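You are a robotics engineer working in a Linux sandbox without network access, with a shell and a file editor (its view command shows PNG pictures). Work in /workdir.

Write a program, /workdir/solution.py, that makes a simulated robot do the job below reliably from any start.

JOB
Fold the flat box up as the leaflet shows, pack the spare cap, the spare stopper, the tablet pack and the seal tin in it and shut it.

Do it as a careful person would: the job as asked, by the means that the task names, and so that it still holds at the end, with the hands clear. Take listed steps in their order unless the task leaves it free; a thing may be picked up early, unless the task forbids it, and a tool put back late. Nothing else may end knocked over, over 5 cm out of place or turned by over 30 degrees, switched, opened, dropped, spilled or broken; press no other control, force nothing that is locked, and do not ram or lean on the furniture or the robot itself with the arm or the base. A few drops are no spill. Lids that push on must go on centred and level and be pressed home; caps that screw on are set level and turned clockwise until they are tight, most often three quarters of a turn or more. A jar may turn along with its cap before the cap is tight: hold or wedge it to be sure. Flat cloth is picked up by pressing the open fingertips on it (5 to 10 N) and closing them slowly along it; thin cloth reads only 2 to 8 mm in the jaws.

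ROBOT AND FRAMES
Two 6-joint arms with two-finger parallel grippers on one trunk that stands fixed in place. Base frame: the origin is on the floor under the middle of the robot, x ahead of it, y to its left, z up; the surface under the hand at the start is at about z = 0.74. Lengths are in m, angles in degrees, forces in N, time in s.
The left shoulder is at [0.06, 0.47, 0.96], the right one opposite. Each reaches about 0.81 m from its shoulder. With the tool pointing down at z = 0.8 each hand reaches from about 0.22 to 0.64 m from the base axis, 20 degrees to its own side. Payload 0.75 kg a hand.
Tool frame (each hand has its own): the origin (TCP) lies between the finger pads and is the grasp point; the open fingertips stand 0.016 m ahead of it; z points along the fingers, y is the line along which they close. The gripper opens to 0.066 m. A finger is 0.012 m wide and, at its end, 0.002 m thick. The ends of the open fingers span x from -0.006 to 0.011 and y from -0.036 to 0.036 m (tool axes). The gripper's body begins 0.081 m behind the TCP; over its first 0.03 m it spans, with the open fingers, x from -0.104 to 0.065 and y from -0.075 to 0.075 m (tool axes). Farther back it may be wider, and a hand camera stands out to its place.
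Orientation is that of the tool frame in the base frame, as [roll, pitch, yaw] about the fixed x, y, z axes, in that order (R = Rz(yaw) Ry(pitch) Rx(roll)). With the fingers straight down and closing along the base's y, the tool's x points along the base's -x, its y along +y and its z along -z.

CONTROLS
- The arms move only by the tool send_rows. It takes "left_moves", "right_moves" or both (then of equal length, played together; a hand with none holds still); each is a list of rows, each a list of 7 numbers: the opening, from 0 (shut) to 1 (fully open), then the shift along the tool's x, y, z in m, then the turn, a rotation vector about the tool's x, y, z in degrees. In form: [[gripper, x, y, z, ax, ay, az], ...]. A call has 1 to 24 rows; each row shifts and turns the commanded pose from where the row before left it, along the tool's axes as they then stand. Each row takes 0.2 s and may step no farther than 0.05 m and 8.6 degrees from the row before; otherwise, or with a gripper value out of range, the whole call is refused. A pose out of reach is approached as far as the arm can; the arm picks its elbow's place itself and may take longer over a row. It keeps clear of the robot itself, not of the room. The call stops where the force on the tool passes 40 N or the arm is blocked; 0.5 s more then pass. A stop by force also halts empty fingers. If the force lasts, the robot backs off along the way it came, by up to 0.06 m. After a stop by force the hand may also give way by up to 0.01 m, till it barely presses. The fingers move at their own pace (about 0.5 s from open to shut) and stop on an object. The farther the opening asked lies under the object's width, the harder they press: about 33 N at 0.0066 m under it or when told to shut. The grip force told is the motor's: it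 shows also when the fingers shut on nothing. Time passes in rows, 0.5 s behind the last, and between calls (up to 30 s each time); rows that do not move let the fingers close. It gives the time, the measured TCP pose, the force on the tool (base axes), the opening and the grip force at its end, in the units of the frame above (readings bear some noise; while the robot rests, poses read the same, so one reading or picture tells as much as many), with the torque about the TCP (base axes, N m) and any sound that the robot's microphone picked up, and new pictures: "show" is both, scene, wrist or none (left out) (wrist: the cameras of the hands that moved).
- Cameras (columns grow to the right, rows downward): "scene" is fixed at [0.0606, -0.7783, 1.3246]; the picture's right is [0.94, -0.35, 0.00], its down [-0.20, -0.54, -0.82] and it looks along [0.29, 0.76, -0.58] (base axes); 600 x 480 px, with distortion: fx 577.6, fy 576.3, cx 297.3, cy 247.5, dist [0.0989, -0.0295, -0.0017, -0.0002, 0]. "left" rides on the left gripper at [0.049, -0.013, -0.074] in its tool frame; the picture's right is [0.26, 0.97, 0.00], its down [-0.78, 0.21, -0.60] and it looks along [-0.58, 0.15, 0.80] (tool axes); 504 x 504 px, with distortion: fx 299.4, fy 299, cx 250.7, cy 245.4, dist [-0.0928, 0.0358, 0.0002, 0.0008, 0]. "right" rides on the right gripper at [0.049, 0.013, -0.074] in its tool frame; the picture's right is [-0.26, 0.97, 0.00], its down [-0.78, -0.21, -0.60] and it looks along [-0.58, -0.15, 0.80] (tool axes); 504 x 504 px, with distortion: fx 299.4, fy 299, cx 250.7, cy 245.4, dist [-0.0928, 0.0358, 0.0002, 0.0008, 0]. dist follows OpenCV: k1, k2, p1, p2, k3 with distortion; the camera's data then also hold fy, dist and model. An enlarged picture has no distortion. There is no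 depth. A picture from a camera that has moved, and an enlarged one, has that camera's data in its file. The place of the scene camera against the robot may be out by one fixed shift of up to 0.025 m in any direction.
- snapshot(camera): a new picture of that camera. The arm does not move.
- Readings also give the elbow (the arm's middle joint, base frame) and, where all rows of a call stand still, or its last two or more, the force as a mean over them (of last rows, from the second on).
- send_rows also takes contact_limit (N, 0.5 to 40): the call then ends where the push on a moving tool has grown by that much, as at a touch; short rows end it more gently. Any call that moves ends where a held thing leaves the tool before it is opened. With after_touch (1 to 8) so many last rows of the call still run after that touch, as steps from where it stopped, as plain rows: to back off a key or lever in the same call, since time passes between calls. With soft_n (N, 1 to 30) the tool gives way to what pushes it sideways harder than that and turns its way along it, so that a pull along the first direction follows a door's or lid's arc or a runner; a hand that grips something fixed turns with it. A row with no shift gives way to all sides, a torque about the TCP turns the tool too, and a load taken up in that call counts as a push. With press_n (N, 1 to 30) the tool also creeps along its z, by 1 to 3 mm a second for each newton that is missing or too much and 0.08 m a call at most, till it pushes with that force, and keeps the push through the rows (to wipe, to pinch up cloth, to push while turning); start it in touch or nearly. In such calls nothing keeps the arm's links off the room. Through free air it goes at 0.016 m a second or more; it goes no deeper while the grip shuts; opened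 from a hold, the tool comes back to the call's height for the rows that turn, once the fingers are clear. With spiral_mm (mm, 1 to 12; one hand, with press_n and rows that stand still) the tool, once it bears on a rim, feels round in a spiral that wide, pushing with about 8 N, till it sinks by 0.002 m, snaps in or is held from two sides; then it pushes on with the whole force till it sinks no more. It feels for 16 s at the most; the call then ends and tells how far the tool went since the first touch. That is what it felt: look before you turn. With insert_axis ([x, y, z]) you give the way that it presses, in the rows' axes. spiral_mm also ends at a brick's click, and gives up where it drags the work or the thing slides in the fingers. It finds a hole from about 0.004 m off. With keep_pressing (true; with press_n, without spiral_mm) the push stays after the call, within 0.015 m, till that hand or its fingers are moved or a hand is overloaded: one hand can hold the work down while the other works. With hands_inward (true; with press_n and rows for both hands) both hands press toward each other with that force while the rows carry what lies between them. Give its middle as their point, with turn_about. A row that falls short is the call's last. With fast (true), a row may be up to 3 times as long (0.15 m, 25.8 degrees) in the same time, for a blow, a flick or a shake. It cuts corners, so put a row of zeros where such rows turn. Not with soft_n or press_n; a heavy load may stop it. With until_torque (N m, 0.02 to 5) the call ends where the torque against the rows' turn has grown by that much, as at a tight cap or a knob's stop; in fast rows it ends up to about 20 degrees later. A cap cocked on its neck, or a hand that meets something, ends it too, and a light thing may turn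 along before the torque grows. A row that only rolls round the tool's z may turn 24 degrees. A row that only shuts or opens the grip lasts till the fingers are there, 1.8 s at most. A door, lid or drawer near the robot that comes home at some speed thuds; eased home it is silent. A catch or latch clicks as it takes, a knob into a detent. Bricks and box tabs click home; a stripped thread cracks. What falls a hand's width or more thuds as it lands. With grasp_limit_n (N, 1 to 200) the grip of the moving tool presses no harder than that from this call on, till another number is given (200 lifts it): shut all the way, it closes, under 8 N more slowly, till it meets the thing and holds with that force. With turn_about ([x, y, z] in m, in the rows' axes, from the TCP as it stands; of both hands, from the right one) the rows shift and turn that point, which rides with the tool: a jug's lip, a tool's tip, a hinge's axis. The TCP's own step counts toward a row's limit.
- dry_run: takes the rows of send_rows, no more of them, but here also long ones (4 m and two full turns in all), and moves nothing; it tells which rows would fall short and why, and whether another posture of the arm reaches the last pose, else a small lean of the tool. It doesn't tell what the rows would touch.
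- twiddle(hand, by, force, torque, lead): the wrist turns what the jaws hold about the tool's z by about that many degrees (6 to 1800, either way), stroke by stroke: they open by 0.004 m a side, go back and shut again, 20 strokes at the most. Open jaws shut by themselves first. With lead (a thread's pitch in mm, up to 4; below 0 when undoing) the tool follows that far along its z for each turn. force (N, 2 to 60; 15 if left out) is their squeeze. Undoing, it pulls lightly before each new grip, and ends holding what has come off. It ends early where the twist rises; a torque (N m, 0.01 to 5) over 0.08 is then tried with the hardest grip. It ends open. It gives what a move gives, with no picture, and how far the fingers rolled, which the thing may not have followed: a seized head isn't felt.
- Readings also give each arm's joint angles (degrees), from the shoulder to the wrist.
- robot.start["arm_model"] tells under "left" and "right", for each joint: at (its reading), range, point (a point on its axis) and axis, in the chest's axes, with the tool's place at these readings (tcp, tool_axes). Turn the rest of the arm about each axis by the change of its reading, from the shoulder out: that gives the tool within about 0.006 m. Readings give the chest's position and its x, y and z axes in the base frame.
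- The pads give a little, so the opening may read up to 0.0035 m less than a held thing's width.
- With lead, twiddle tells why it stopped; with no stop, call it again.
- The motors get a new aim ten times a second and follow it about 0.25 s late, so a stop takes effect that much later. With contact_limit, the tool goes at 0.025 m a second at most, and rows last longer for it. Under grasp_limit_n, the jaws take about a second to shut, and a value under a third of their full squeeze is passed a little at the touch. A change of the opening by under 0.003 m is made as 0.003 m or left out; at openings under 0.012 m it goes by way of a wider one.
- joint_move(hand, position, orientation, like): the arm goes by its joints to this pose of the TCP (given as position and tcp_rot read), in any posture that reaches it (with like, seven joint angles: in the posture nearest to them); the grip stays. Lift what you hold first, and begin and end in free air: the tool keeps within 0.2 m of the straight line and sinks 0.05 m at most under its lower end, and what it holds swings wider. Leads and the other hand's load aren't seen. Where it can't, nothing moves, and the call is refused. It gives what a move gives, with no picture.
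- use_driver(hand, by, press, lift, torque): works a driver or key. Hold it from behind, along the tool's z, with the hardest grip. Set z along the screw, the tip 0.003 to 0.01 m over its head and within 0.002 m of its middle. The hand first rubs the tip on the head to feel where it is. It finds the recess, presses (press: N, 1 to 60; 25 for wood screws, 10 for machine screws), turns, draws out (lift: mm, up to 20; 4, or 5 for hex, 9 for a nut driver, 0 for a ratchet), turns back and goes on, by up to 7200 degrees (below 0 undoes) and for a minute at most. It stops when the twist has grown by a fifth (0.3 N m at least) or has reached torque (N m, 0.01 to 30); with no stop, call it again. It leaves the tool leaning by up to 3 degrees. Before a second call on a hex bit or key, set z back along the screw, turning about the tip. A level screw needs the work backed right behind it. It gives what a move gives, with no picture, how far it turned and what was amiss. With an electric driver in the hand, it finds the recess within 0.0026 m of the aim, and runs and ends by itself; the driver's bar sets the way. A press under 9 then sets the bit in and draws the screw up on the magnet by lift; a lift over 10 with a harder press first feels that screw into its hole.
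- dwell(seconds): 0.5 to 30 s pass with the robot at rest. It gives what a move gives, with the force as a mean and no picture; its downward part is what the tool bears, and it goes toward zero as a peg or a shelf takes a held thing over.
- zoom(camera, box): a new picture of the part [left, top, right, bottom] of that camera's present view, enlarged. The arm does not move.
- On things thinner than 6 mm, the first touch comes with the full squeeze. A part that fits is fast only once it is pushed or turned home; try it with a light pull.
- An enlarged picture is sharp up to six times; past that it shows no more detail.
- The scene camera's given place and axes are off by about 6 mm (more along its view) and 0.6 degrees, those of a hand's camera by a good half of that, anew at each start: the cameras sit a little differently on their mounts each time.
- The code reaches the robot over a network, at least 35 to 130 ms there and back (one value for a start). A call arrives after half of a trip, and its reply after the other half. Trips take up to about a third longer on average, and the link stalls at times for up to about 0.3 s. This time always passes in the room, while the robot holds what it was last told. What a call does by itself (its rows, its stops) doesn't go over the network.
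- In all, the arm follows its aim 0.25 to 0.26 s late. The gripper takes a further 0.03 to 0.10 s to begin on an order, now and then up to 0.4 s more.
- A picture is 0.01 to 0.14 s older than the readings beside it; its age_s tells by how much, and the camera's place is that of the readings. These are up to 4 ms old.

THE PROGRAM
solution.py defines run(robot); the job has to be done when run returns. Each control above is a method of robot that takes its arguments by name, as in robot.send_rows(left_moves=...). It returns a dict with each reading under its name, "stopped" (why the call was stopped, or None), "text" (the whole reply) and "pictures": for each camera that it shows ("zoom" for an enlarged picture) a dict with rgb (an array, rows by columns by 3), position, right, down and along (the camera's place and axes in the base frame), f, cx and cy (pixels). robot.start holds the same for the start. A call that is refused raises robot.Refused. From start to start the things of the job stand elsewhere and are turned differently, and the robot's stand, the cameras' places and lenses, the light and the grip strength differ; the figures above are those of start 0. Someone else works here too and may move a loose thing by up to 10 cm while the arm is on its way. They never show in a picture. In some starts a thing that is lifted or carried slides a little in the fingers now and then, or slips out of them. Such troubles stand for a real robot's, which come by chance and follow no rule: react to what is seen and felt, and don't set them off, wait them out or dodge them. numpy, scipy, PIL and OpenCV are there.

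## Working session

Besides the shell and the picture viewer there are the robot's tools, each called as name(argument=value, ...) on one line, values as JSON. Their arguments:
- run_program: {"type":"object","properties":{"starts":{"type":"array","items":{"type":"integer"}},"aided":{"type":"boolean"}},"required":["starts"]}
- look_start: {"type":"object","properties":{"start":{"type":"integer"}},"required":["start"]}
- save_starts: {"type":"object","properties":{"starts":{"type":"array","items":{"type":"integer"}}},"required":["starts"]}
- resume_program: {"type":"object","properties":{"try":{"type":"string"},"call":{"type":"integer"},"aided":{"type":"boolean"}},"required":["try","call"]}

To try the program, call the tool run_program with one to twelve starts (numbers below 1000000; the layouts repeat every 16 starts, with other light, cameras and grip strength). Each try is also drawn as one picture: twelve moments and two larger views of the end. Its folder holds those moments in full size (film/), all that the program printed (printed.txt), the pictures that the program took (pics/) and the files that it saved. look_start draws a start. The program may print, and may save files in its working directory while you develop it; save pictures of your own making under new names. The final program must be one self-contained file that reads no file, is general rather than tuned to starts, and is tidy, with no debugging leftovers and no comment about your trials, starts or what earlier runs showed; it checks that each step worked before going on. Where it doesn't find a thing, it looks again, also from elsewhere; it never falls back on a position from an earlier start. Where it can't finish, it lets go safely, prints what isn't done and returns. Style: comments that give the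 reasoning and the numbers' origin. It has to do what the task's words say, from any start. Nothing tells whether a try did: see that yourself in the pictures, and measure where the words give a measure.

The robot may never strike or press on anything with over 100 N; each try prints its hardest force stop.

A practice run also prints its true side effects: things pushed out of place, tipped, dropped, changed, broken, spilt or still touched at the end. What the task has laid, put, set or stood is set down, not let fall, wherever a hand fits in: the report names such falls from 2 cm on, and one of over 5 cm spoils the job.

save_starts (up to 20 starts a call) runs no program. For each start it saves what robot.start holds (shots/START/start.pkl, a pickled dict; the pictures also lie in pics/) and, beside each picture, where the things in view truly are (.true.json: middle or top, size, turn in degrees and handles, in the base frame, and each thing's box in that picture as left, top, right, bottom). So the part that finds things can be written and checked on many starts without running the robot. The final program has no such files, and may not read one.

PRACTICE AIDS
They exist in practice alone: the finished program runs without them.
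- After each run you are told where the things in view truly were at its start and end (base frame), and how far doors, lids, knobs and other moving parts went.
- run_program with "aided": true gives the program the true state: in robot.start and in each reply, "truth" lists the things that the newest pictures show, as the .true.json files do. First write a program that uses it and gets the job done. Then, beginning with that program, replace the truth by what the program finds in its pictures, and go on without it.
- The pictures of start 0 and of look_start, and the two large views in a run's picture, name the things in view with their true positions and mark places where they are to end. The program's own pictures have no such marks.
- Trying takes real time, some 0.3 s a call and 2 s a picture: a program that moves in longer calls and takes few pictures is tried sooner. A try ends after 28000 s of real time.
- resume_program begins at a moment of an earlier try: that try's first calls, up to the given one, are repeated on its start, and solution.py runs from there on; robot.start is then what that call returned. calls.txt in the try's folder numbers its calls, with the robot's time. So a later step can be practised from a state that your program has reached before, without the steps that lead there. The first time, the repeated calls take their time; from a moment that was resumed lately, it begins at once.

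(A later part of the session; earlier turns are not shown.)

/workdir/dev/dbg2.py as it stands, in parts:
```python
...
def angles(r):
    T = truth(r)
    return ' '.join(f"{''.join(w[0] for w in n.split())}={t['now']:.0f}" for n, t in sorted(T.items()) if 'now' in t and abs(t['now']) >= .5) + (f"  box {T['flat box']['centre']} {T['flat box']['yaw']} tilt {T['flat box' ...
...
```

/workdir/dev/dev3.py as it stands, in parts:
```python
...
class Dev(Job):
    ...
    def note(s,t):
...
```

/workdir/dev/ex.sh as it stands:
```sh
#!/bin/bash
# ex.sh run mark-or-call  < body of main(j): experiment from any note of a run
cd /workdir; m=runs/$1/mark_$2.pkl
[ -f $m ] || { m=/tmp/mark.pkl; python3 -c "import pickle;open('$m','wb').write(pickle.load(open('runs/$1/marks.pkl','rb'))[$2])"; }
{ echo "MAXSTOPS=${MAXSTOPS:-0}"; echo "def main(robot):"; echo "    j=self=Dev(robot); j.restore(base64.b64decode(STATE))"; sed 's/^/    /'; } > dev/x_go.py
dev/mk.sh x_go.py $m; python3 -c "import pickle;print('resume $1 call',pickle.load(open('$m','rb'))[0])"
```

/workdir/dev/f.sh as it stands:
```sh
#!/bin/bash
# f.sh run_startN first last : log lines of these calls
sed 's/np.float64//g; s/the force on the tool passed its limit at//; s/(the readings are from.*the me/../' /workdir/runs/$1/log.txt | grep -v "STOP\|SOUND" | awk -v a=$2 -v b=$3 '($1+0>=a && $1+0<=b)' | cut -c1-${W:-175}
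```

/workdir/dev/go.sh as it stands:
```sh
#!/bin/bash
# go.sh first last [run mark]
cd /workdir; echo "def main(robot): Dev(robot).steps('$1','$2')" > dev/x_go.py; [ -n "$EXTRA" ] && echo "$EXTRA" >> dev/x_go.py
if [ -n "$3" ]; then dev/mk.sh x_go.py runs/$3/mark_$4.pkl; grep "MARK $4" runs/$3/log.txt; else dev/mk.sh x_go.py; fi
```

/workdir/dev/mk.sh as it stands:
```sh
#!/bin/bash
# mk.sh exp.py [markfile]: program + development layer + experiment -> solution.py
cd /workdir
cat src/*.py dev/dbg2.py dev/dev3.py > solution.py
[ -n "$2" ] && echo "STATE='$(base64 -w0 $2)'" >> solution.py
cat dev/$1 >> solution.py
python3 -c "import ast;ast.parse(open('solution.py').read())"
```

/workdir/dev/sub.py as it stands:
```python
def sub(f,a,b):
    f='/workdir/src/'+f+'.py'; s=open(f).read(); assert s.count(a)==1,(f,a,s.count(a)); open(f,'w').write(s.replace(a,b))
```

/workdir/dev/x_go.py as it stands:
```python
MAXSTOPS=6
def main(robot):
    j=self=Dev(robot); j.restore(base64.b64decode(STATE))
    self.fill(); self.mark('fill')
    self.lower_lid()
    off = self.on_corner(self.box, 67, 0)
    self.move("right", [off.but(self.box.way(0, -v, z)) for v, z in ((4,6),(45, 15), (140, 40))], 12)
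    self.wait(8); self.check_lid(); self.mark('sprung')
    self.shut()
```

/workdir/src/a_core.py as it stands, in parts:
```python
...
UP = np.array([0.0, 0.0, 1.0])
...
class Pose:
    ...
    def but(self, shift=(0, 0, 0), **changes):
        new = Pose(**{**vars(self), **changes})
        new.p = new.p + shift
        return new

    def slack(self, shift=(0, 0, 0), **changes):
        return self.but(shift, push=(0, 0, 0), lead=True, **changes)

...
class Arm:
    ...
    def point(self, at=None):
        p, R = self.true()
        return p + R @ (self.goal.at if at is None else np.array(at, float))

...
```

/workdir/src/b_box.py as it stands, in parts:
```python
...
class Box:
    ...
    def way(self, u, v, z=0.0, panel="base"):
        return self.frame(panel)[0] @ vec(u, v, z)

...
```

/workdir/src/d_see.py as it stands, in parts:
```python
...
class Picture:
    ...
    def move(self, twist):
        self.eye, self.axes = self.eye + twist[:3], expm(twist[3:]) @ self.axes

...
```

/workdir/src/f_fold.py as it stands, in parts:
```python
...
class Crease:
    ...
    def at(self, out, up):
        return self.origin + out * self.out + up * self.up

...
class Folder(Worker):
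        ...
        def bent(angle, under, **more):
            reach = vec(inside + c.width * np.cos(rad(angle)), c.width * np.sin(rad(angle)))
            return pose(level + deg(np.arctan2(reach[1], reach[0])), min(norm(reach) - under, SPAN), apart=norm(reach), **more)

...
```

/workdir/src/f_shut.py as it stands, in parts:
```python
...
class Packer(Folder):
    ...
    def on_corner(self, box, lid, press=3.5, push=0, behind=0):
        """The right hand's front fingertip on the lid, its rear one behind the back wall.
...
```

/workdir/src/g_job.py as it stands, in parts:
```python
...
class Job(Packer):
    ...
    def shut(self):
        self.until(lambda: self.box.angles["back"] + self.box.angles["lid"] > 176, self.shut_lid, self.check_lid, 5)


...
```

resume_program(try="069_start2", call=578, aided=true)

```text
start 2: the program ran to its end; ended at 1676 s after 127 calls; force stops 0; side effects: none; picture: runs/072_start2/film.png
truly, at the start (base frame, m): flat box middle [0.455, 0.042, 0.741], turned -169.0 degrees; spare cap middle [0.489, 0.28, 0.752], turned -178.0 degrees; flat box inside top [0.455, 0.04, 0.743], turned -169.0 degrees; spare stopper middle [0.581, 0.38, 0.753], turned -18.0 degrees; tablet pack middle [0.332, -0.269, 0.75], turned 61.0 degrees; seal tin middle [0.508, -0.318, 0.749], turned -157.0 degrees; flat box right back ear middle [0.363, -0.074, 0.741], turned to 0.0 degrees (shut 90.0, open 0.0); flat box right lid wing middle [0.391, -0.164, 0.741], turned to 0.0 degrees (shut 90.0, open 0.0); flat box right front ear middle [0.324, 0.116, 0.741], turned to -0.0 degrees (shut 90.0, open 0.0); flat box right side middle [0.344, 0.02, 0.741], turned to 0.0 degrees (shut 90.0, open 0.0); flat box back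 wall middle [0.473, -0.052, 0.741], turned to -0.0 degrees (shut 90.0, open 0.0); flat box wall top middle [0.431, 0.16, 0.741], turned to -0.0 degrees (shut 90.0, open 0.0); flat box front wall middle [0.436, 0.136, 0.741], turned to -0.0 degrees (shut 90.0, open 0.0); flat box lid middle [0.491, -0.141, 0.741], turned to 0.0 degrees (shut 90.0, open 0.0); flat box inner wall middle [0.426, 0.184, 0.741], turned to 0.0 degrees (shut 90.0, open 0.0); flat box lid flap middle [0.508, -0.225, 0.741], turned to 0.0 degrees (shut 90.0, open 0.0)
truly, at the end (base frame, m): flat box middle [0.401, 0.053, 0.741], turned -178.0 degrees; flat box inside top [0.401, 0.051, 0.743], turned -178.0 degrees; flat box wall top middle [0.398, 0.124, 0.785], turned to 87.6 degrees (shut 90.0, open 0.0); flat box front wall middle [0.398, 0.127, 0.763], turned to 89.3 degrees (shut 90.0, open 0.0); flat box inner wall middle [0.398, 0.12, 0.764], turned to 91.4 degrees (shut 90.0, open 0.0); flat box lid flap middle [0.398, 0.115, 0.761], turned to 84.1 degrees (shut 90.0, open 0.0); flat box lid middle [0.401, 0.046, 0.781], turned to 95.4 degrees (shut 90.0, open 0.0); flat box back wall middle [0.403, -0.022, 0.763], turned to 87.3 degrees (shut 90.0, open 0.0); flat box right side middle [0.309, 0.05, 0.763], turned to 89.6 degrees (shut 90.0, open 0.0); flat box left side middle [0.492, 0.056, 0.763], turned to 89.6 degrees (shut 90.0, open 0.0)
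truly, parts that move: flat box right back ear turns from 90 (shut) to 0 (open) degrees: 0 at the start, 0 to 90.1 on the way, 89.4 at the end; flat box right lid wing turns from 90 (shut) to 0 (open) degrees: 0 at the start, 0 to 168.6 on the way, 97.4 at the end; flat box right front ear turns from 90 (shut) to 0 (open) degrees: -0 at the start, -0 to -0 on the way, -0 at the end; flat box right side turns from 90 (shut) to 0 (open) degrees: 0 at the start, 0 to 92.3 on the way, 89.6 at the end; flat box back wall turns from 90 (shut) to 0 (open) degrees: -0 at the start, -0.1 to 90.6 on the way, 87.3 at the end; flat box wall top turns from 90 (shut) to 0 (open) degrees: -0 at the start, -0 to 91.3 on the way, 87.6 at the end; flat box front wall turns from 90 (shut) to 0 (open) degrees: -0 at the start, -0 to 92.5 on the way, 89.3 at the end; flat box lid turns from 90 (shut) to 0 (open) degrees: 0 at the start, -0.3 to 95.4 on the way, 95.4 at the end
```

```bash
cd /workdir; W=190 dev/f.sh 072_start2 0 999; tail -3 runs/072_start2/log.txt | cut -c1-200; cd dev; python3 t_pack.py 072_start2 | grep open | cut -c1-100
```

```text
585 ('tablet pack', 'gripped', 41.0, array([ 2.3, -0.3])) | front=89 top=91 inner=88 back=44 flap=62 sideN=89 frontEN=90 backEN=90 wingN=98 sideF=89 frontEF=90 backEF=85 wingF=101 | d -0,-2 
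603 ('seal tin', 'gripped', 48.6, array([0. , 0.3])) |  | d -0,-2 0 | r 100,-470,5 e 1,4,-2 F 0,-1,2 w49
620 ('spare cap', 'gripped', 49.0, array([1.6, 1.4])) |  | d -0,-2 0 | l 45,391,6 e -0,-3,-1 F -2,1,5 w49
635 ('spare stopper', 'gripped', 37.8, array([-0.3,  0.1])) |  | d -0,-2 0 | l 153,392,7 e 1,-2,-0 F -4,1,3 w38
650 LOOK [402.4  36.8] 0.4 top=86(91) inner=93(88) back=44 lid=0 wingN=105(98)
MARK fill 650
654 holding | inner=90 | d 1,0 0 | l -42,71,32 e 1,0,-1 F -0,0,7 w9
657 up | back=91 lid=8 | d 1,0 0 | l -42,71,32 e 1,0,-1 F -0,-0,7 w9
658 44 | lid=41 | d 1,0 0 | l -42,71,32 e 1,0,-1 F 0,0,5 w9 r 2,12,141 e 2,0,10 F -8,-10,2 w66
659 46 | backEF=90 | d 1,0 0 | l -42,71,32 e 1,0,-1 F 0,-1,7 w9 r -2,-37,86 e -2,-1,2 F -0,-2,3 w63
662 left off | top=89 | d 1,0 0 | l -42,197,96 e 1,-4,3 F 3,-7,-4 w19 r -2,-37,86 e -2,-1,2 F -1,-1,4 w63
663 67 | lid=59 | d 2,4 0 | l -42,198,96 e 1,-3,3 F 3,-6,-4 w19 r -1,-25,72 e -1,3,7 F -7,-7,4 w55
666 LOOK [405.   40.2] 0.7 lid=60 wingN=105(98)
672 LOOK [405.3  48.3] 0.9 back=53(50) lid=29(33) flap=76(62) wingN=105(98)
MARK sprung 672
676 holding | inner=91 back=48 lid=33 backEF=86 | d 1,-3 1 | l -43,68,31 e 0,-3,-2 F 5,-7,0 w9
679 up | back=78 lid=44 | d -0,-3 1 | l -44,68,31 e -1,-3,-2 F 4,-5,3 w9
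680 44 | back=85 lid=51 | d -0,-2 1 | l -44,68,31 e -1,-3,-2 F 3,-5,1 w9 r 1,12,137 e 1,0,5 F -9,-9,2 w66
681 46 | back=90 lid=49 backEF=90 | d -0,-2 1 | l -44,68,31 e -1,-3,-2 F 3,-5,3 w9 r -3,-36,82 e -3,1,-2 F 1,0,3 w63
684 left off | top=88 flap=57 | d -0,-1 1 | l -42,198,95 e 1,-3,2 F 2,-6,-5 w19 r -2,-36,82 e -2,0,-2 F -0,-0,3 w63
685 67 | lid=66 | d 1,1 1 | l -42,199,95 e 1,-2,2 F 3,-4,-4 w19 r -1,-27,66 e -1,1,1 F -8,-8,3 w54
688 LOOK [407.5  48.2] 1.5 lid=68 flap=76(57) wingN=105(98)
690 near | flap=67 | d -0,1 0 | l 0,74,83 e 0,1,0 F -6,3,6 w34 r -3,-26,66 e -0,2,0 F 0,1,2 w54
691 touch | flap=79 | d -0,1 0 | l 2,69,79 e 2,2,1 F -6,5,5 w34 r -3,-26,65 e -0,2,-0 F -0,-0,3 w54
692 half | lid=69 flap=95 | d -0,2 0 | l -2,64,71 e -2,-2,-1 F -7,5,4 w34 r -3,-25,64 e -3,3,0 F -9,-13,2 w55
693 clamped | flap=103 | d 2,1 1 | l -2,62,64 e -2,-0,-3 F -6,13,6 w34 r 0,-24,63 e 0,3,1 F -9,-19,2 w55
694 down | lid=77 flap=107 | d 3,1 1 tilt 1 | l -1,62,50 e -1,-0,-1 F -2,10,-6 w28 r 1,-22,58 e 1,4,3 F -6,-17,2 w55
695 in | back=86 lid=85 flap=91 | d -0,3 0 | l -1,73,55 e -1,-3,1 F 6,-3,-8 w28 r -3,-23,54 e -3,2,0 F -9,-10,5 w53
698 pressed | lid=95 flap=84 | d -1,2 0 | l -1,111,90 e -1,1,0 F 5,-2,-6 w28 r -3,-23,44 e -3,1,-2 F -7,-8,7 w53
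705 LOOK [405.   50.9] 1.3 back=89 lid=91(95) flap=85 wingN=105(97)
695 in | back=86 lid=85 flap=91 | d -0,3 0 | l -1,73,55 e -1,-3,1 F 6,-3,-8 w28 r -3,-23,54 e -3,2,0 F -9,-10,5 w53
698 pressed | lid=95 flap=84 | d -1,2 0 | l -1,111,90 e -1,1,0 F 5,-2,-6 w28 r -3,-23,44 e -3,1,-2 F -7,-8,7 w53
705 LOOK [405.   50.9] 1.3 back=89 lid=91(95) flap=85 wingN=105(97)
   14 r open tablet pack hand [-28.4 -29.3  15.7] thing-hand box [-3.2 -1.2] tool [ 3.2 -1.2] z axis
   32 r open seal tin hand [-40.3  26.2  11.7] thing-hand box [-1.3 -1.5] tool [1.4 1.3] z axis [ -0
   48 l open spare cap hand [37.9 28.5 11.6] thing-hand box [-0.4 -0.2] tool [-0.2 -0.4] z axis [  -
   63 l open spare stopper hand [ 44.9 -28.5  11.2] thing-hand box [-1.4 -0.3] tool [ 1.4 -0.3] z ax
```

```bash
cd /workdir/dev; python3 - <<'E'
from sub import sub
F='f_shut'
sub(F,'''class Packer(Folder):
''','''class Packer(Folder):
    firmer = 0.0

''')
sub(F,'''at(0, behind - 117 - np.interp(lid, (46, 70), (55, 50)), 0, "lid")
        span = front - box.at(0, np.interp(lid, (46, 66), (-81, -76.5)) - behind, 37)''','''at(0, behind - 117 - np.interp(lid, (46, 70), (52, 50)), 0, "lid")
        span = front - box.at(0, np.interp(lid, (46, 66), (-81, -76.5)) - behind, 32)''')
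sub(F,'''box.way(0, push, -press))

    def on_flap(''','''box.way(0, push, -press - self.firmer))

    def bear_down(self):
        """The right arm's friction may hold it some millimetres high; it then presses harder from here on, by 0.6 N a mm."""
        arm = self.arms["right"]
        while (high := arm.point()[2] - arm.goal.p[2]) > 2.5 and self.firmer < 6:
            more = min(0.6 * high, 3)
            self.firmer += more
            self.move("right", arm.goal.but(push=arm.goal.push - more * UP), 3, rest=2)
            self.note(("firmer", self.firmer))

    def on_flap(''')
sub(F,'''        self.box = self.box.bent({"back": 90, "lid": 67})
''','''        self.bear_down()
        self.box = self.box.bent({"back": 90, "lid": 67, "flap": 60})
''')
sub(F,'''        self.note("down")
''','''        self.note("down")
        self.bear_down()
''')
sub(F,'''        ajar = self.box.angles["back"] + self.box.angles["lid"] > 160
''','''        ajar, self.firmer = self.box.angles["back"] + self.box.angles["lid"] > 160, 0.0
''')
sub(F,'''        off = self.on_corner(self.box, 90, 0)
''','''        off = self.on_corner(self.box, 90).slack()
''')
E
cd ..; MAXSTOPS=6 dev/ex.sh 072_start2 fill <<'E'
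self.shut()
E
python3 -c "import sys; print(sys.version)"
```

```text
resume 072_start2 call 650
3.13.15 (main, Aug  5 2026, 12:25:43) [GCC 15.3.0]
```

resume_program(try="072_start2", call=650, aided=true)

```text
start 2: the program ran to its end; ended at 1617 s after 35 calls; force stops 0; side effects: none; picture: runs/073_start2/film.png
truly, at the start (base frame, m): flat box middle [0.455, 0.042, 0.741], turned -169.0 degrees; spare cap middle [0.489, 0.28, 0.752], turned -178.0 degrees; flat box inside top [0.455, 0.04, 0.743], turned -169.0 degrees; spare stopper middle [0.581, 0.38, 0.753], turned -18.0 degrees; tablet pack middle [0.332, -0.269, 0.75], turned 61.0 degrees; seal tin middle [0.508, -0.318, 0.749], turned -157.0 degrees; flat box right back ear middle [0.363, -0.074, 0.741], turned to 0.0 degrees (shut 90.0, open 0.0); flat box right lid wing middle [0.391, -0.164, 0.741], turned to 0.0 degrees (shut 90.0, open 0.0); flat box right front ear middle [0.324, 0.116, 0.741], turned to -0.0 degrees (shut 90.0, open 0.0); flat box right side middle [0.344, 0.02, 0.741], turned to 0.0 degrees (shut 90.0, open 0.0); flat box back wall middle [0.473, -0.052, 0.741], turned to -0.0 degrees (shut 90.0, open 0.0); flat box wall top middle [0.431, 0.16, 0.741], turned to -0.0 degrees (shut 90.0, open 0.0); flat box front wall middle [0.436, 0.136, 0.741], turned to -0.0 degrees (shut 90.0, open 0.0); flat box lid middle [0.491, -0.141, 0.741], turned to 0.0 degrees (shut 90.0, open 0.0); flat box inner wall middle [0.426, 0.184, 0.741], turned to 0.0 degrees (shut 90.0, open 0.0); flat box lid flap middle [0.508, -0.225, 0.741], turned to 0.0 degrees (shut 90.0, open 0.0)
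truly, at the end (base frame, m): flat box middle [0.4, 0.045, 0.741], turned -178.0 degrees; flat box inside top [0.4, 0.043, 0.743], turned -178.0 degrees; flat box wall top middle [0.398, 0.116, 0.785], turned to 89.2 degrees (shut 90.0, open 0.0); flat box front wall middle [0.398, 0.119, 0.763], turned to 89.3 degrees (shut 90.0, open 0.0); flat box inner wall middle [0.398, 0.112, 0.763], turned to 89.8 degrees (shut 90.0, open 0.0); flat box lid flap middle [0.398, 0.107, 0.761], turned to 84.1 degrees (shut 90.0, open 0.0); flat box lid middle [0.4, 0.037, 0.781], turned to 95.4 degrees (shut 90.0, open 0.0); flat box back wall middle [0.402, -0.031, 0.763], turned to 87.3 degrees (shut 90.0, open 0.0); flat box right lid wing middle [0.315, 0.037, 0.765], turned to 97.5 degrees (shut 90.0, open 0.0); flat box right side middle [0.309, 0.042, 0.763], turned to 89.6 degrees (shut 90.0, open 0.0); flat box left side middle [0.492, 0.047, 0.763], turned to 89.6 degrees (shut 90.0, open 0.0)
truly, parts that move: flat box right back ear turns from 90 (shut) to 0 (open) degrees: 0 at the start, 0 to 91.1 on the way, 89.4 at the end; flat box right lid wing turns from 90 (shut) to 0 (open) degrees: 0 at the start, 0 to 98.1 on the way, 97.5 at the end; flat box right front ear turns from 90 (shut) to 0 (open) degrees: -0 at the start, -0 to -0 on the way, -0 at the end; flat box right side turns from 90 (shut) to 0 (open) degrees: 0 at the start, 0 to 89.6 on the way, 89.6 at the end; flat box back wall turns from 90 (shut) to 0 (open) degrees: -0 at the start, -0 to 90.6 on the way, 87.3 at the end; flat box wall top turns from 90 (shut) to 0 (open) degrees: -0 at the start, -0 to 91.2 on the way, 89.2 at the end; flat box front wall turns from 90 (shut) to 0 (open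) degrees: -0 at the start, -0 to 90.6 on the way, 89.3 at the end; flat box lid turns from 90 (shut) to 0 (open) degrees: 0 at the start, 0 to 95.4 on the way, 95.4 at the end
```

```bash
cd /workdir; W=190 dev/f.sh 073_start2 0 999; tail -3 runs/073_start2/log.txt | grep -v "^[0-9]" | cut -c1-200
```

```text
654 holding | front=89 top=91 inner=90 back=44 flap=62 sideN=89 frontEN=90 backEN=90 wingN=98 sideF=89 frontEF=90 backEF=85 wingF=101 | d 1,0 0 | l -43,71,32 e 0,0,-1 F -1,0,6 w9
657 up | back=91 lid=8 | d 2,0 0 | l -43,71,32 e 0,0,-1 F -1,0,7 w9
658 44 | lid=41 backEF=90 | d 2,0 0 | l -43,71,32 e 0,0,-1 F -1,1,6 w9 r 2,11,142 e 2,-0,10 F -8,-10,2 w64
659 46 | lid=43 | d 2,0 0 | l -43,71,32 e 0,0,-1 F -1,1,7 w9 r -2,-38,84 e -2,0,2 F 0,-0,3 w65
662 left off | top=89 | d 2,0 0 | l -40,198,95 e 3,-3,2 F 3,-7,-4 w19 r -2,-38,84 e -2,-0,1 F 1,-1,4 w65
663 67 | lid=59 | d 3,4 0 | l -41,198,95 e 2,-3,2 F 3,-5,-4 w19 r -1,-27,71 e -1,1,6 F -4,-5,4 w56
664 ('firmer', 3.0) |  | d 3,4 0 | l -41,198,95 e 2,-3,2 F 2,-5,-4 w19 r -1,-28,70 e -1,1,5 F -0,-1,6 w57
665 ('firmer', (5.815170392389245)) | lid=66 | d 3,3 0 | l -41,198,95 e 2,-2,2 F 2,-4,-5 w19 r -4,-29,64 e -4,-1,-2 F -5,-6,5 w57
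668 LOOK [405.   39.4] 0.7 lid=69 wingN=105(98)
670 near |  | d -1,1 -0 | l 1,78,88 e 1,2,2 F -5,4,4 w34 r -6,-31,63 e -4,-0,-3 F -2,-3,5 w57
671 touch | lid=69 flap=68 | d -1,1 -0 | l 2,72,81 e 2,0,0 F -5,4,4 w34 r -7,-31,62 e -4,-0,-3 F -3,-2,4 w56
672 half | lid=75 flap=86 | d -1,-0 -0 | l 2,63,72 e 2,-3,0 F -6,6,7 w34 r -9,-27,61 e -9,1,-3 F -8,-12,5 w57
673 clamped | flap=100 | d -1,-0 -0 | l 2,61,66 e 2,-1,-1 F -6,13,5 w34 r -8,-26,59 e -8,1,-3 F -8,-17,4 w58
674 down | lid=81 flap=107 | d -0,-0 -0 | l -0,61,48 e -0,-1,-3 F 1,9,-7 w27 r -7,-23,53 e -7,2,-2 F -8,-17,4 w56
675 in | lid=90 flap=89 | d -1,1 -0 | l 1,73,55 e 1,-3,1 F 6,-3,-7 w27 r -8,-25,50 e -8,-0,-4 F -6,-6,4 w55
678 pressed | lid=94 flap=86 backEN=91 | d -1,-0 -0 | l 1,109,91 e 1,-1,1 F 4,-2,-6 w27 r -8,-24,44 e -8,0,-2 F -7,-8,12 w53
685 LOOK [404.7  42.8] 1.0 back=89 lid=92(95) flap=85 wingN=105(98)
```

```bash
cd /workdir; EXTRA="MAXSTOPS=12" dev/go.sh survey shut; cat dev/s.sh
```

```text
#!/bin/bash
# s.sh [run]: short summary of the last (or given) run's logs
d=$(ls -d /workdir/runs/${1}* | tail -1); p=${d%_start*}
for r in ${p}_*; do echo "== $r"; grep -E "STOP|trouble|short|failed|POSE OFF|Trouble|Error| cal " $r/log.txt | sed 's/np.float64//g; s/ | l .*//; s/ | r .*//' | cut -c1-170 | head -${N:-12}
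 echo "   $(grep MARK $r/log.txt | awk '{printf "%s:%s ",$2,$3}')"; grep LOOK $r/log.txt | tail -1 | cut -c1-120; done
```

run_program(starts=[3,4,5,6,7,8], aided=true)

```text
start 3: the program ran to its end; ended at 1526 s after 630 calls; force stops 0; side effects: none; picture: runs/074_start3/film.png
truly, at the start (base frame, m): flat box middle [0.422, -0.094, 0.741], turned 165.0 degrees; spare cap middle [0.324, 0.174, 0.752], turned -91.0 degrees; flat box inside top [0.421, -0.095, 0.743], turned 165.0 degrees; spare stopper middle [0.487, 0.231, 0.753], turned -48.0 degrees; tablet pack middle [0.417, -0.468, 0.75], turned -54.0 degrees; seal tin middle [0.646, -0.362, 0.749], turned -36.0 degrees; flat box lid middle [0.374, -0.274, 0.741], turned to -0.0 degrees (shut 90.0, open 0.0); flat box lid flap middle [0.352, -0.357, 0.741], turned to 0.0 degrees (shut 90.0, open 0.0); flat box right lid wing middle [0.274, -0.25, 0.741], turned to 0.0 degrees (shut 90.0, open 0.0); flat box back wall middle [0.397, -0.186, 0.741], turned to -0.0 degrees (shut 90.0, open 0.0); flat box left lid wing middle [0.473, -0.303, 0.741], turned to 0.0 degrees (shut 90.0, open 0.0); flat box right back ear middle [0.288, -0.157, 0.741], turned to 0.0 degrees (shut 90.0, open 0.0); flat box right front ear middle [0.337, 0.03, 0.741], turned to -0.0 degrees (shut 90.0, open 0.0); flat box left back ear middle [0.507, -0.214, 0.741], turned to 0.0 degrees (shut 90.0, open 0.0); flat box inner wall middle [0.459, 0.047, 0.741], turned to 0.0 degrees (shut 90.0, open 0.0); flat box wall top middle [0.453, 0.023, 0.741], turned to -0.0 degrees (shut 90.0, open 0.0)
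truly, at the end (base frame, m): flat box inside top [0.411, 0.048, 0.743], turned -178.0 degrees; flat box wall top middle [0.409, 0.12, 0.785], turned to 86.8 degrees (shut 90.0, open 0.0); flat box front wall middle [0.409, 0.124, 0.763], turned to 89.3 degrees (shut 90.0, open 0.0); flat box inner wall middle [0.409, 0.116, 0.764], turned to 92.3 degrees (shut 90.0, open 0.0); flat box lid flap middle [0.409, 0.112, 0.761], turned to 84.1 degrees (shut 90.0, open 0.0); flat box lid middle [0.412, 0.042, 0.781], turned to 95.4 degrees (shut 90.0, open 0.0); flat box back wall middle [0.414, -0.026, 0.763], turned to 87.3 degrees (shut 90.0, open 0.0); flat box right lid wing middle [0.327, 0.041, 0.765], turned to 98.6 degrees (shut 90.0, open 0.0); flat box right side middle [0.32, 0.046, 0.763], turned to 89.6 degrees (shut 90.0, open 0.0); flat box left side middle [0.503, 0.053, 0.763], turned to 89.6 degrees (shut 90.0, open 0.0)
truly, parts that move: flat box lid turns from 90 (shut) to 0 (open) degrees: -0 at the start, -0.3 to 95.4 on the way, 95.4 at the end; flat box lid flap turns from 90 (shut) to 0 (open) degrees: 0 at the start, 0 to 107.1 on the way, 84.1 at the end; flat box right lid wing turns from 90 (shut) to 0 (open) degrees: 0 at the start, 0 to 170.1 on the way, 98.6 at the end; flat box back wall turns from 90 (shut) to 0 (open) degrees: -0 at the start, -0.1 to 90.6 on the way, 87.3 at the end; flat box left lid wing turns from 90 (shut) to 0 (open) degrees: 0 at the start, 0 to 172 on the way, 100.1 at the end; flat box right back ear turns from 90 (shut) to 0 (open) degrees: 0 at the start, -0.5 to 156.4 on the way, 89.5 at the end; flat box right front ear turns from 90 (shut) to 0 (open) degrees: -0 at the start, -0.5 to 153.2 on the way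, 89.5 at the end; flat box left back ear turns from 90 (shut) to 0 (open) degrees: 0 at the start, -0.9 to 147.1 on the way, 89.4 at the end

start 4: the program ran to its end; ended at 1477 s after 608 calls; force stops 0; side effects: none; picture: runs/074_start4/film.png
truly, at the start (base frame, m): flat box middle [0.441, 0.005, 0.741], turned -173.0 degrees; spare cap middle [0.39, 0.353, 0.752], turned 129.0 degrees; flat box inside top [0.442, 0.003, 0.743], turned -173.0 degrees; spare stopper middle [0.501, 0.221, 0.753], turned 144.0 degrees; tablet pack middle [0.339, -0.312, 0.75], turned -94.0 degrees; seal tin middle [0.435, -0.375, 0.749], turned -31.0 degrees; flat box wall top middle [0.426, 0.125, 0.741], turned to -0.0 degrees (shut 90.0, open 0.0); flat box inner wall middle [0.423, 0.149, 0.741], turned to 0.0 degrees (shut 90.0, open 0.0); flat box front wall middle [0.429, 0.1, 0.741], turned to -0.0 degrees (shut 90.0, open 0.0); flat box right front ear middle [0.317, 0.088, 0.741], turned to -0.0 degrees (shut 90.0, open 0.0); flat box right back ear middle [0.341, -0.103, 0.741], turned to 0.0 degrees (shut 90.0, open 0.0); flat box left front ear middle [0.541, 0.116, 0.741], turned to -0.0 degrees (shut 90.0, open 0.0); flat box right side middle [0.329, -0.009, 0.741], turned to 0.0 degrees (shut 90.0, open 0.0); flat box right lid wing middle [0.363, -0.195, 0.741], turned to 0.0 degrees (shut 90.0, open 0.0); flat box back wall middle [0.453, -0.09, 0.741], turned to -0.0 degrees (shut 90.0, open 0.0); flat box left side middle [0.554, 0.019, 0.741], turned to 0.0 degrees (shut 90.0, open 0.0)
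truly, at the end (base frame, m): flat box inside top [0.398, 0.045, 0.743], turned -178.0 degrees; flat box wall top middle [0.395, 0.117, 0.785], turned to 87.1 degrees (shut 90.0, open 0.0); flat box front wall middle [0.395, 0.121, 0.763], turned to 89.3 degrees (shut 90.0, open 0.0); flat box inner wall middle [0.395, 0.114, 0.764], turned to 91.9 degrees (shut 90.0, open 0.0); flat box lid flap middle [0.395, 0.109, 0.761], turned to 84.1 degrees (shut 90.0, open 0.0); flat box lid middle [0.398, 0.039, 0.781], turned to 95.4 degrees (shut 90.0, open 0.0); flat box back wall middle [0.401, -0.029, 0.763], turned to 87.3 degrees (shut 90.0, open 0.0); flat box right lid wing middle [0.313, 0.038, 0.765], turned to 98.1 degrees (shut 90.0, open 0.0); flat box right side middle [0.306, 0.043, 0.763], turned to 89.7 degrees (shut 90.0, open 0.0); flat box left side middle [0.489, 0.05, 0.763], turned to 89.7 degrees (shut 90.0, open 0.0)
truly, parts that move: flat box wall top turns from 90 (shut) to 0 (open) degrees: -0 at the start, -0 to 89 on the way, 87.1 at the end; flat box inner wall turns from 90 (shut) to 0 (open) degrees: 0 at the start, 0 to 110.5 on the way, 91.9 at the end; flat box front wall turns from 90 (shut) to 0 (open) degrees: -0 at the start, -0.1 to 90.6 on the way, 89.3 at the end; flat box right front ear turns from 90 (shut) to 0 (open) degrees: -0 at the start, -1.1 to 153.1 on the way, 89.5 at the end; flat box right back ear turns from 90 (shut) to 0 (open) degrees: 0 at the start, -1.1 to 154.8 on the way, 89.4 at the end; flat box left front ear turns from 90 (shut) to 0 (open) degrees: -0 at the start, -0.5 to 145.6 on the way, 89.5 at the end; flat box right side turns from 90 (shut) to 0 (open) degrees: 0 at the start, 0 to 134.7 on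 the way, 89.7 at the end; flat box right lid wing turns from 90 (shut) to 0 (open) degrees: 0 at the start, 0 to 169.7 on the way, 98.1 at the end

start 5: the program ran to its end; ended at 1968 s after 816 calls; force stops 0; side effects: none; picture: runs/074_start5/film.png
truly, at the start (base frame, m): flat box middle [0.476, 0.079, 0.741], turned 177.0 degrees; spare cap middle [0.576, 0.312, 0.752], turned -142.0 degrees; flat box inside top [0.476, 0.078, 0.743], turned 177.0 degrees; spare stopper middle [0.334, 0.334, 0.753], turned -81.0 degrees; tablet pack middle [0.359, -0.299, 0.75], turned -102.0 degrees; seal tin middle [0.286, -0.188, 0.749], turned 53.0 degrees; flat box right lid wing middle [0.365, -0.105, 0.741], turned to 0.0 degrees (shut 90.0, open 0.0); flat box right front ear middle [0.368, 0.182, 0.741], turned to -0.0 degrees (shut 90.0, open 0.0); flat box right back ear middle [0.359, -0.01, 0.741], turned to 0.0 degrees (shut 90.0, open 0.0); flat box wall top middle [0.482, 0.2, 0.741], turned to -0.0 degrees (shut 90.0, open 0.0); flat box front wall middle [0.481, 0.175, 0.741], turned to -0.0 degrees (shut 90.0, open 0.0); flat box lid middle [0.468, -0.107, 0.741], turned to 0.0 degrees (shut 90.0, open 0.0); flat box right side middle [0.363, 0.085, 0.741], turned to 0.0 degrees (shut 90.0, open 0.0); flat box inner wall middle [0.483, 0.224, 0.741], turned to 0.0 degrees (shut 90.0, open 0.0); flat box lid flap middle [0.464, -0.193, 0.741], turned to 0.0 degrees (shut 90.0, open 0.0); flat box back wall middle [0.472, -0.016, 0.741], turned to -0.0 degrees (shut 90.0, open 0.0)
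truly, at the end (base frame, m): flat box middle [0.408, 0.156, 0.741], turned -174.0 degrees; spare cap middle [0.455, 0.206, 0.755], turned 145.0 degrees; flat box inside top [0.408, 0.154, 0.743], turned -174.0 degrees; spare stopper middle [0.461, 0.148, 0.756], turned 13.0 degrees; tablet pack middle [0.386, 0.139, 0.753], turned 177.0 degrees; seal tin middle [0.371, 0.196, 0.752], turned 125.0 degrees; flat box lid flap middle [0.414, 0.1, 0.923], turned to 78.4 degrees (shut 90.0, open 0.0); flat box lid middle [0.416, 0.078, 0.852], turned to 17.2 degrees (shut 90.0, open 0.0); flat box right lid wing middle [0.326, 0.085, 0.854], turned to 83.4 degrees (shut 90.0, open 0.0); flat box left lid wing middle [0.502, 0.104, 0.854], turned to 85.9 degrees (shut 90.0, open 0.0); flat box inner wall middle [0.396, 0.263, 0.774], turned to 69.8 degrees (shut 90.0, open 0.0); flat box wall top middle [0.395, 0.273, 0.754], turned to 41.3 degrees (shut 90.0, open 0.0); flat box left front ear middle [0.472, 0.236, 0.77], turned to 85.0 degrees (shut 90.0, open 0.0); flat box right front ear middle [0.328, 0.219, 0.77], turned to 88.1 degrees (shut 90.0, open 0.0); flat box front wall middle [0.398, 0.251, 0.746], turned to 13.2 degrees (shut 90.0, open 0.0); flat box right back ear middle [0.341, 0.081, 0.769], turned to 98.1 degrees (shut 90.0, open 0.0)
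truly, parts that move: flat box right lid wing turns from 90 (shut) to 0 (open) degrees: 0 at the start, 0 to 168.4 on the way, 83.4 at the end; flat box right front ear turns from 90 (shut) to 0 (open) degrees: -0 at the start, -0 to 152.3 on the way, 88.1 at the end; flat box right back ear turns from 90 (shut) to 0 (open) degrees: 0 at the start, 0 to 164.2 on the way, 98.1 at the end; flat box wall top turns from 90 (shut) to 0 (open) degrees: -0 at the start, -0 to 79.9 on the way, 41.3 at the end; flat box front wall turns from 90 (shut) to 0 (open) degrees: -0 at the start, -0.1 to 92.2 on the way, 13.2 at the end; flat box lid turns from 90 (shut) to 0 (open) degrees: 0 at the start, -10.3 to 52.7 on the way, 17.2 at the end; flat box right side turns from 90 (shut) to 0 (open) degrees: 0 at the start, 0 to 133.1 on the way, 72.7 at the end; flat box inner wall turns from 90 (shut) to 0 (open) degrees: 0 at the start, 0 to 121.7 on the way, 69.8 at the end

start 6: the program ran to its end; ended at 1726 s after 764 calls; force stops 0; side effects: none; picture: runs/074_start6/film.png
truly, at the start (base frame, m): flat box middle [0.438, 0.118, 0.741], turned -170.0 degrees; spare cap middle [0.323, 0.348, 0.752], turned -53.0 degrees; flat box inside top [0.439, 0.117, 0.743], turned -170.0 degrees; spare stopper middle [0.619, 0.274, 0.753], turned 70.0 degrees; tablet pack middle [0.324, -0.269, 0.75], turned 22.0 degrees; seal tin middle [0.45, -0.348, 0.749], turned -159.0 degrees; flat box right lid wing middle [0.368, -0.085, 0.741], turned to 0.0 degrees (shut 90.0, open 0.0); flat box right back ear middle [0.343, 0.006, 0.741], turned to 0.0 degrees (shut 90.0, open 0.0); flat box lid middle [0.469, -0.065, 0.741], turned to 0.0 degrees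 (shut 90.0, open 0.0); flat box lid flap middle [0.484, -0.15, 0.741], turned to 0.0 degrees (shut 90.0, open 0.0); flat box back wall middle [0.454, 0.024, 0.741], turned to -0.0 degrees (shut 90.0, open 0.0); flat box inner wall middle [0.414, 0.261, 0.741], turned to 0.0 degrees (shut 90.0, open 0.0); flat box wall top middle [0.418, 0.237, 0.741], turned to -0.0 degrees (shut 90.0, open 0.0); flat box front wall middle [0.422, 0.213, 0.741], turned to -0.0 degrees (shut 90.0, open 0.0); flat box right side middle [0.327, 0.099, 0.741], turned to 0.0 degrees (shut 90.0, open 0.0); flat box right front ear middle [0.311, 0.196, 0.741], turned to -0.0 degrees (shut 90.0, open 0.0)
truly, at the end (base frame, m): flat box inside top [0.413, 0.06, 0.743], turned -176.0 degrees; flat box wall top middle [0.408, 0.132, 0.785], turned to 84.3 degrees (shut 90.0, open 0.0); flat box front wall middle [0.407, 0.135, 0.763], turned to 89.3 degrees (shut 90.0, open 0.0); flat box inner wall middle [0.408, 0.128, 0.764], turned to 94.7 degrees (shut 90.0, open 0.0); flat box lid flap middle [0.408, 0.124, 0.761], turned to 84.1 degrees (shut 90.0, open 0.0); flat box lid middle [0.413, 0.054, 0.781], turned to 95.4 degrees (shut 90.0, open 0.0); flat box back wall middle [0.418, -0.014, 0.763], turned to 87.3 degrees (shut 90.0, open 0.0); flat box right side middle [0.321, 0.055, 0.763], turned to 89.7 degrees (shut 90.0, open 0.0); flat box left side middle [0.504, 0.068, 0.763], turned to 89.6 degrees (shut 90.0, open 0.0); box leaflet middle [0.761, -0.057, 0.873], turned -103.0 degrees
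truly, parts that move: flat box right lid wing turns from 90 (shut) to 0 (open) degrees: 0 at the start, 0 to 171 on the way, 98.6 at the end; flat box right back ear turns from 90 (shut) to 0 (open) degrees: 0 at the start, 0 to 155.9 on the way, 89.5 at the end; flat box lid turns from 90 (shut) to 0 (open) degrees: 0 at the start, -0.4 to 95.4 on the way, 95.4 at the end; flat box lid flap turns from 90 (shut) to 0 (open) degrees: 0 at the start, 0 to 107.9 on the way, 84.1 at the end; flat box back wall turns from 90 (shut) to 0 (open) degrees: -0 at the start, -0.8 to 90.6 on the way, 87.3 at the end; flat box inner wall turns from 90 (shut) to 0 (open) degrees: 0 at the start, 0 to 123.4 on the way, 94.7 at the end; flat box wall top turns from 90 (shut) to 0 (open) degrees: -0 at the start, -0 to 87.5 on the way, 84.3 at the end; flat box front wall turns from 90 (shut) to 0 (open) degrees: -0 at the start, -0.1 to 92.7 on the way, 89.3 at the end

start 7: the program ran to its end; ended at 1518 s after 628 calls; force stops 0; side effects: none; picture: runs/074_start7/film.png
truly, at the start (base frame, m): flat box middle [0.262, 0.054, 0.741], turned -142.0 degrees; spare cap middle [0.294, 0.502, 0.752], turned -33.0 degrees; flat box inside top [0.263, 0.052, 0.743], turned -142.0 degrees; spare stopper middle [0.512, 0.422, 0.753], turned -165.0 degrees; tablet pack middle [0.311, -0.273, 0.75], turned 162.0 degrees; seal tin middle [0.468, -0.297, 0.749], turned -6.0 degrees; flat box back wall middle [0.321, -0.022, 0.741], turned to -0.0 degrees (shut 90.0, open 0.0); flat box right back ear middle [0.232, -0.091, 0.741], turned to 0.0 degrees (shut 90.0, open 0.0); flat box lid middle [0.377, -0.093, 0.741], turned to 0.0 degrees (shut 90.0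, open 0.0); flat box right lid wing middle [0.297, -0.159, 0.741], turned to 0.0 degrees (shut 90.0, open 0.0); flat box right side middle [0.173, -0.016, 0.741], turned to 0.0 degrees (shut 90.0, open 0.0); flat box left back ear middle [0.409, 0.049, 0.741], turned to 0.0 degrees (shut 90.0, open 0.0); flat box left front ear middle [0.29, 0.2, 0.741], turned to -0.0 degrees (shut 90.0, open 0.0); flat box left lid wing middle [0.46, -0.031, 0.741], turned to 0.0 degrees (shut 90.0, open 0.0); flat box left side middle [0.351, 0.124, 0.741], turned to 0.0 degrees (shut 90.0, open 0.0); flat box lid flap middle [0.43, -0.16, 0.741], turned to 0.0 degrees (shut 90.0, open 0.0)
truly, at the end (base frame, m): flat box middle [0.385, 0.057, 0.741], turned -176.0 degrees; spare cap middle [0.294, 0.502, 0.752], turned -33.0 degrees; flat box inside top [0.385, 0.055, 0.743], turned -176.0 degrees; spare stopper middle [0.513, 0.44, 0.753], turned -166.0 degrees; tablet pack middle [0.359, 0.023, 0.753], turned -178.0 degrees; seal tin middle [0.344, 0.08, 0.752], turned 82.0 degrees; flat box wall top middle [0.381, 0.127, 0.785], turned to 88.3 degrees (shut 90.0, open 0.0); flat box front wall middle [0.38, 0.131, 0.763], turned to 89.3 degrees (shut 90.0, open 0.0); flat box inner wall middle [0.381, 0.124, 0.764], turned to 90.7 degrees (shut 90.0, open 0.0); flat box lid flap middle [0.397, -0.143, 0.884], turned to 60.9 degrees (shut 90.0, open 0.0); food jar box middle [0.79, -0.458, 0.83], turned -91.0 degrees; food jar box middle [0.79, -0.34, 0.83], turned -88.0 degrees; flat box right side middle [0.293, 0.051, 0.763], turned to 89.0 degrees (shut 90.0, open 0.0); flat box left side middle [0.477, 0.062, 0.763], turned to 89.0 degrees (shut 90.0, open 0.0); flat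 box left lid wing middle [0.478, -0.083, 0.833], turned to 100.7 degrees (shut 90.0, open 0.0); flat box lid middle [0.395, -0.098, 0.82], turned to 0.5 degrees (shut 90.0, open 0.0)
truly, parts that move: flat box back wall turns from 90 (shut) to 0 (open) degrees: -0 at the start, -0.1 to 90.6 on the way, 43.7 at the end; flat box right back ear turns from 90 (shut) to 0 (open) degrees: 0 at the start, -3 to 153.1 on the way, 88.7 at the end; flat box lid turns from 90 (shut) to 0 (open) degrees: 0 at the start, -0.2 to 11.9 on the way, 0.5 at the end; flat box right lid wing turns from 90 (shut) to 0 (open) degrees: 0 at the start, 0 to 167.8 on the way, 97.7 at the end; flat box right side turns from 90 (shut) to 0 (open) degrees: 0 at the start, 0 to 135.8 on the way, 89 at the end; flat box left back ear turns from 90 (shut) to 0 (open) degrees: 0 at the start, -0.4 to 147.5 on the way, 85.3 at the end; flat box left front ear turns from 90 (shut) to 0 (open) degrees: -0 at the start, -0.4 to 148.7 on the way, 89.5 at the end; flat box left lid wing turns from 90 (shut) to 0 (open) degrees: 0 at the start, 0 to 172 on the way, 100.7 at the end

start 8: the program ran to its end; ended at 1777 s after 729 calls; force stops 1, the hardest at 40 N; side effects: none; picture: runs/074_start8/film.png
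truly, at the start (base frame, m): flat box middle [0.428, 0.036, 0.741], turned 162.0 degrees; spare cap middle [0.396, 0.285, 0.752], turned 46.0 degrees; flat box inside top [0.428, 0.035, 0.743], turned 162.0 degrees; spare stopper middle [0.605, 0.239, 0.753], turned -156.0 degrees; tablet pack middle [0.49, -0.366, 0.75], turned 28.0 degrees; seal tin middle [0.586, -0.264, 0.749], turned -66.0 degrees; flat box lid middle [0.37, -0.141, 0.741], turned to 0.0 degrees (shut 90.0, open 0.0); flat box right lid wing middle [0.271, -0.111, 0.741], turned to 0.0 degrees (shut 90.0, open 0.0); flat box lid flap middle [0.343, -0.222, 0.741], turned to 0.0 degrees (shut 90.0, open 0.0); flat box back wall middle [0.398, -0.055, 0.741], turned to -0.0 degrees (shut 90.0, open 0.0); flat box right back ear middle [0.291, -0.019, 0.741], turned to 0.0 degrees (shut 90.0, open 0.0); flat box left lid wing middle [0.467, -0.176, 0.741], turned to 0.0 degrees (shut 90.0, open 0.0); flat box right side middle [0.321, 0.072, 0.741], turned to 0.0 degrees (shut 90.0, open 0.0); flat box left back ear middle [0.506, -0.09, 0.741], turned to 0.0 degrees (shut 90.0, open 0.0); flat box right front ear middle [0.352, 0.165, 0.741], turned to -0.0 degrees (shut 90.0, open 0.0); flat box front wall middle [0.458, 0.127, 0.741], turned to -0.0 degrees (shut 90.0, open 0.0)
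truly, at the end (base frame, m): flat box inside top [0.399, 0.044, 0.743], turned -179.0 degrees; flat box wall top middle [0.397, 0.117, 0.785], turned to 85.3 degrees (shut 90.0, open 0.0); flat box front wall middle [0.397, 0.12, 0.763], turned to 89.3 degrees (shut 90.0, open 0.0); flat box inner wall middle [0.398, 0.113, 0.764], turned to 93.7 degrees (shut 90.0, open 0.0); flat box lid flap middle [0.398, 0.109, 0.761], turned to 84.1 degrees (shut 90.0, open 0.0); flat box lid middle [0.399, 0.039, 0.781], turned to 95.4 degrees (shut 90.0, open 0.0); flat box back wall middle [0.4, -0.029, 0.763], turned to 87.3 degrees (shut 90.0, open 0.0); flat box right lid wing middle [0.315, 0.039, 0.765], turned to 99.7 degrees (shut 90.0, open 0.0); flat box right side middle [0.307, 0.044, 0.763], turned to 89.7 degrees (shut 90.0, open 0.0); flat box left side middle [0.49, 0.048, 0.763], turned to 89.7 degrees (shut 90.0, open 0.0)
truly, parts that move: flat box lid turns from 90 (shut) to 0 (open) degrees: 0 at the start, -0.3 to 95.4 on the way, 95.4 at the end; flat box right lid wing turns from 90 (shut) to 0 (open) degrees: 0 at the start, 0 to 172 on the way, 99.7 at the end; flat box lid flap turns from 90 (shut) to 0 (open) degrees: 0 at the start, 0 to 106.1 on the way, 84.1 at the end; flat box back wall turns from 90 (shut) to 0 (open) degrees: -0 at the start, -0.1 to 90.6 on the way, 87.3 at the end; flat box right back ear turns from 90 (shut) to 0 (open) degrees: 0 at the start, -1.3 to 155.3 on the way, 89.4 at the end; flat box left lid wing turns from 90 (shut) to 0 (open) degrees: 0 at the start, 0 to 172 on the way, 100.3 at the end; flat box right side turns from 90 (shut) to 0 (open) degrees: 0 at the start, 0 to 134.8 on the way, 89.7 at the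 end; flat box left back ear turns from 90 (shut) to 0 (open) degrees: 0 at the start, -0.2 to 150.4 on the way, 89.4 at the end
```

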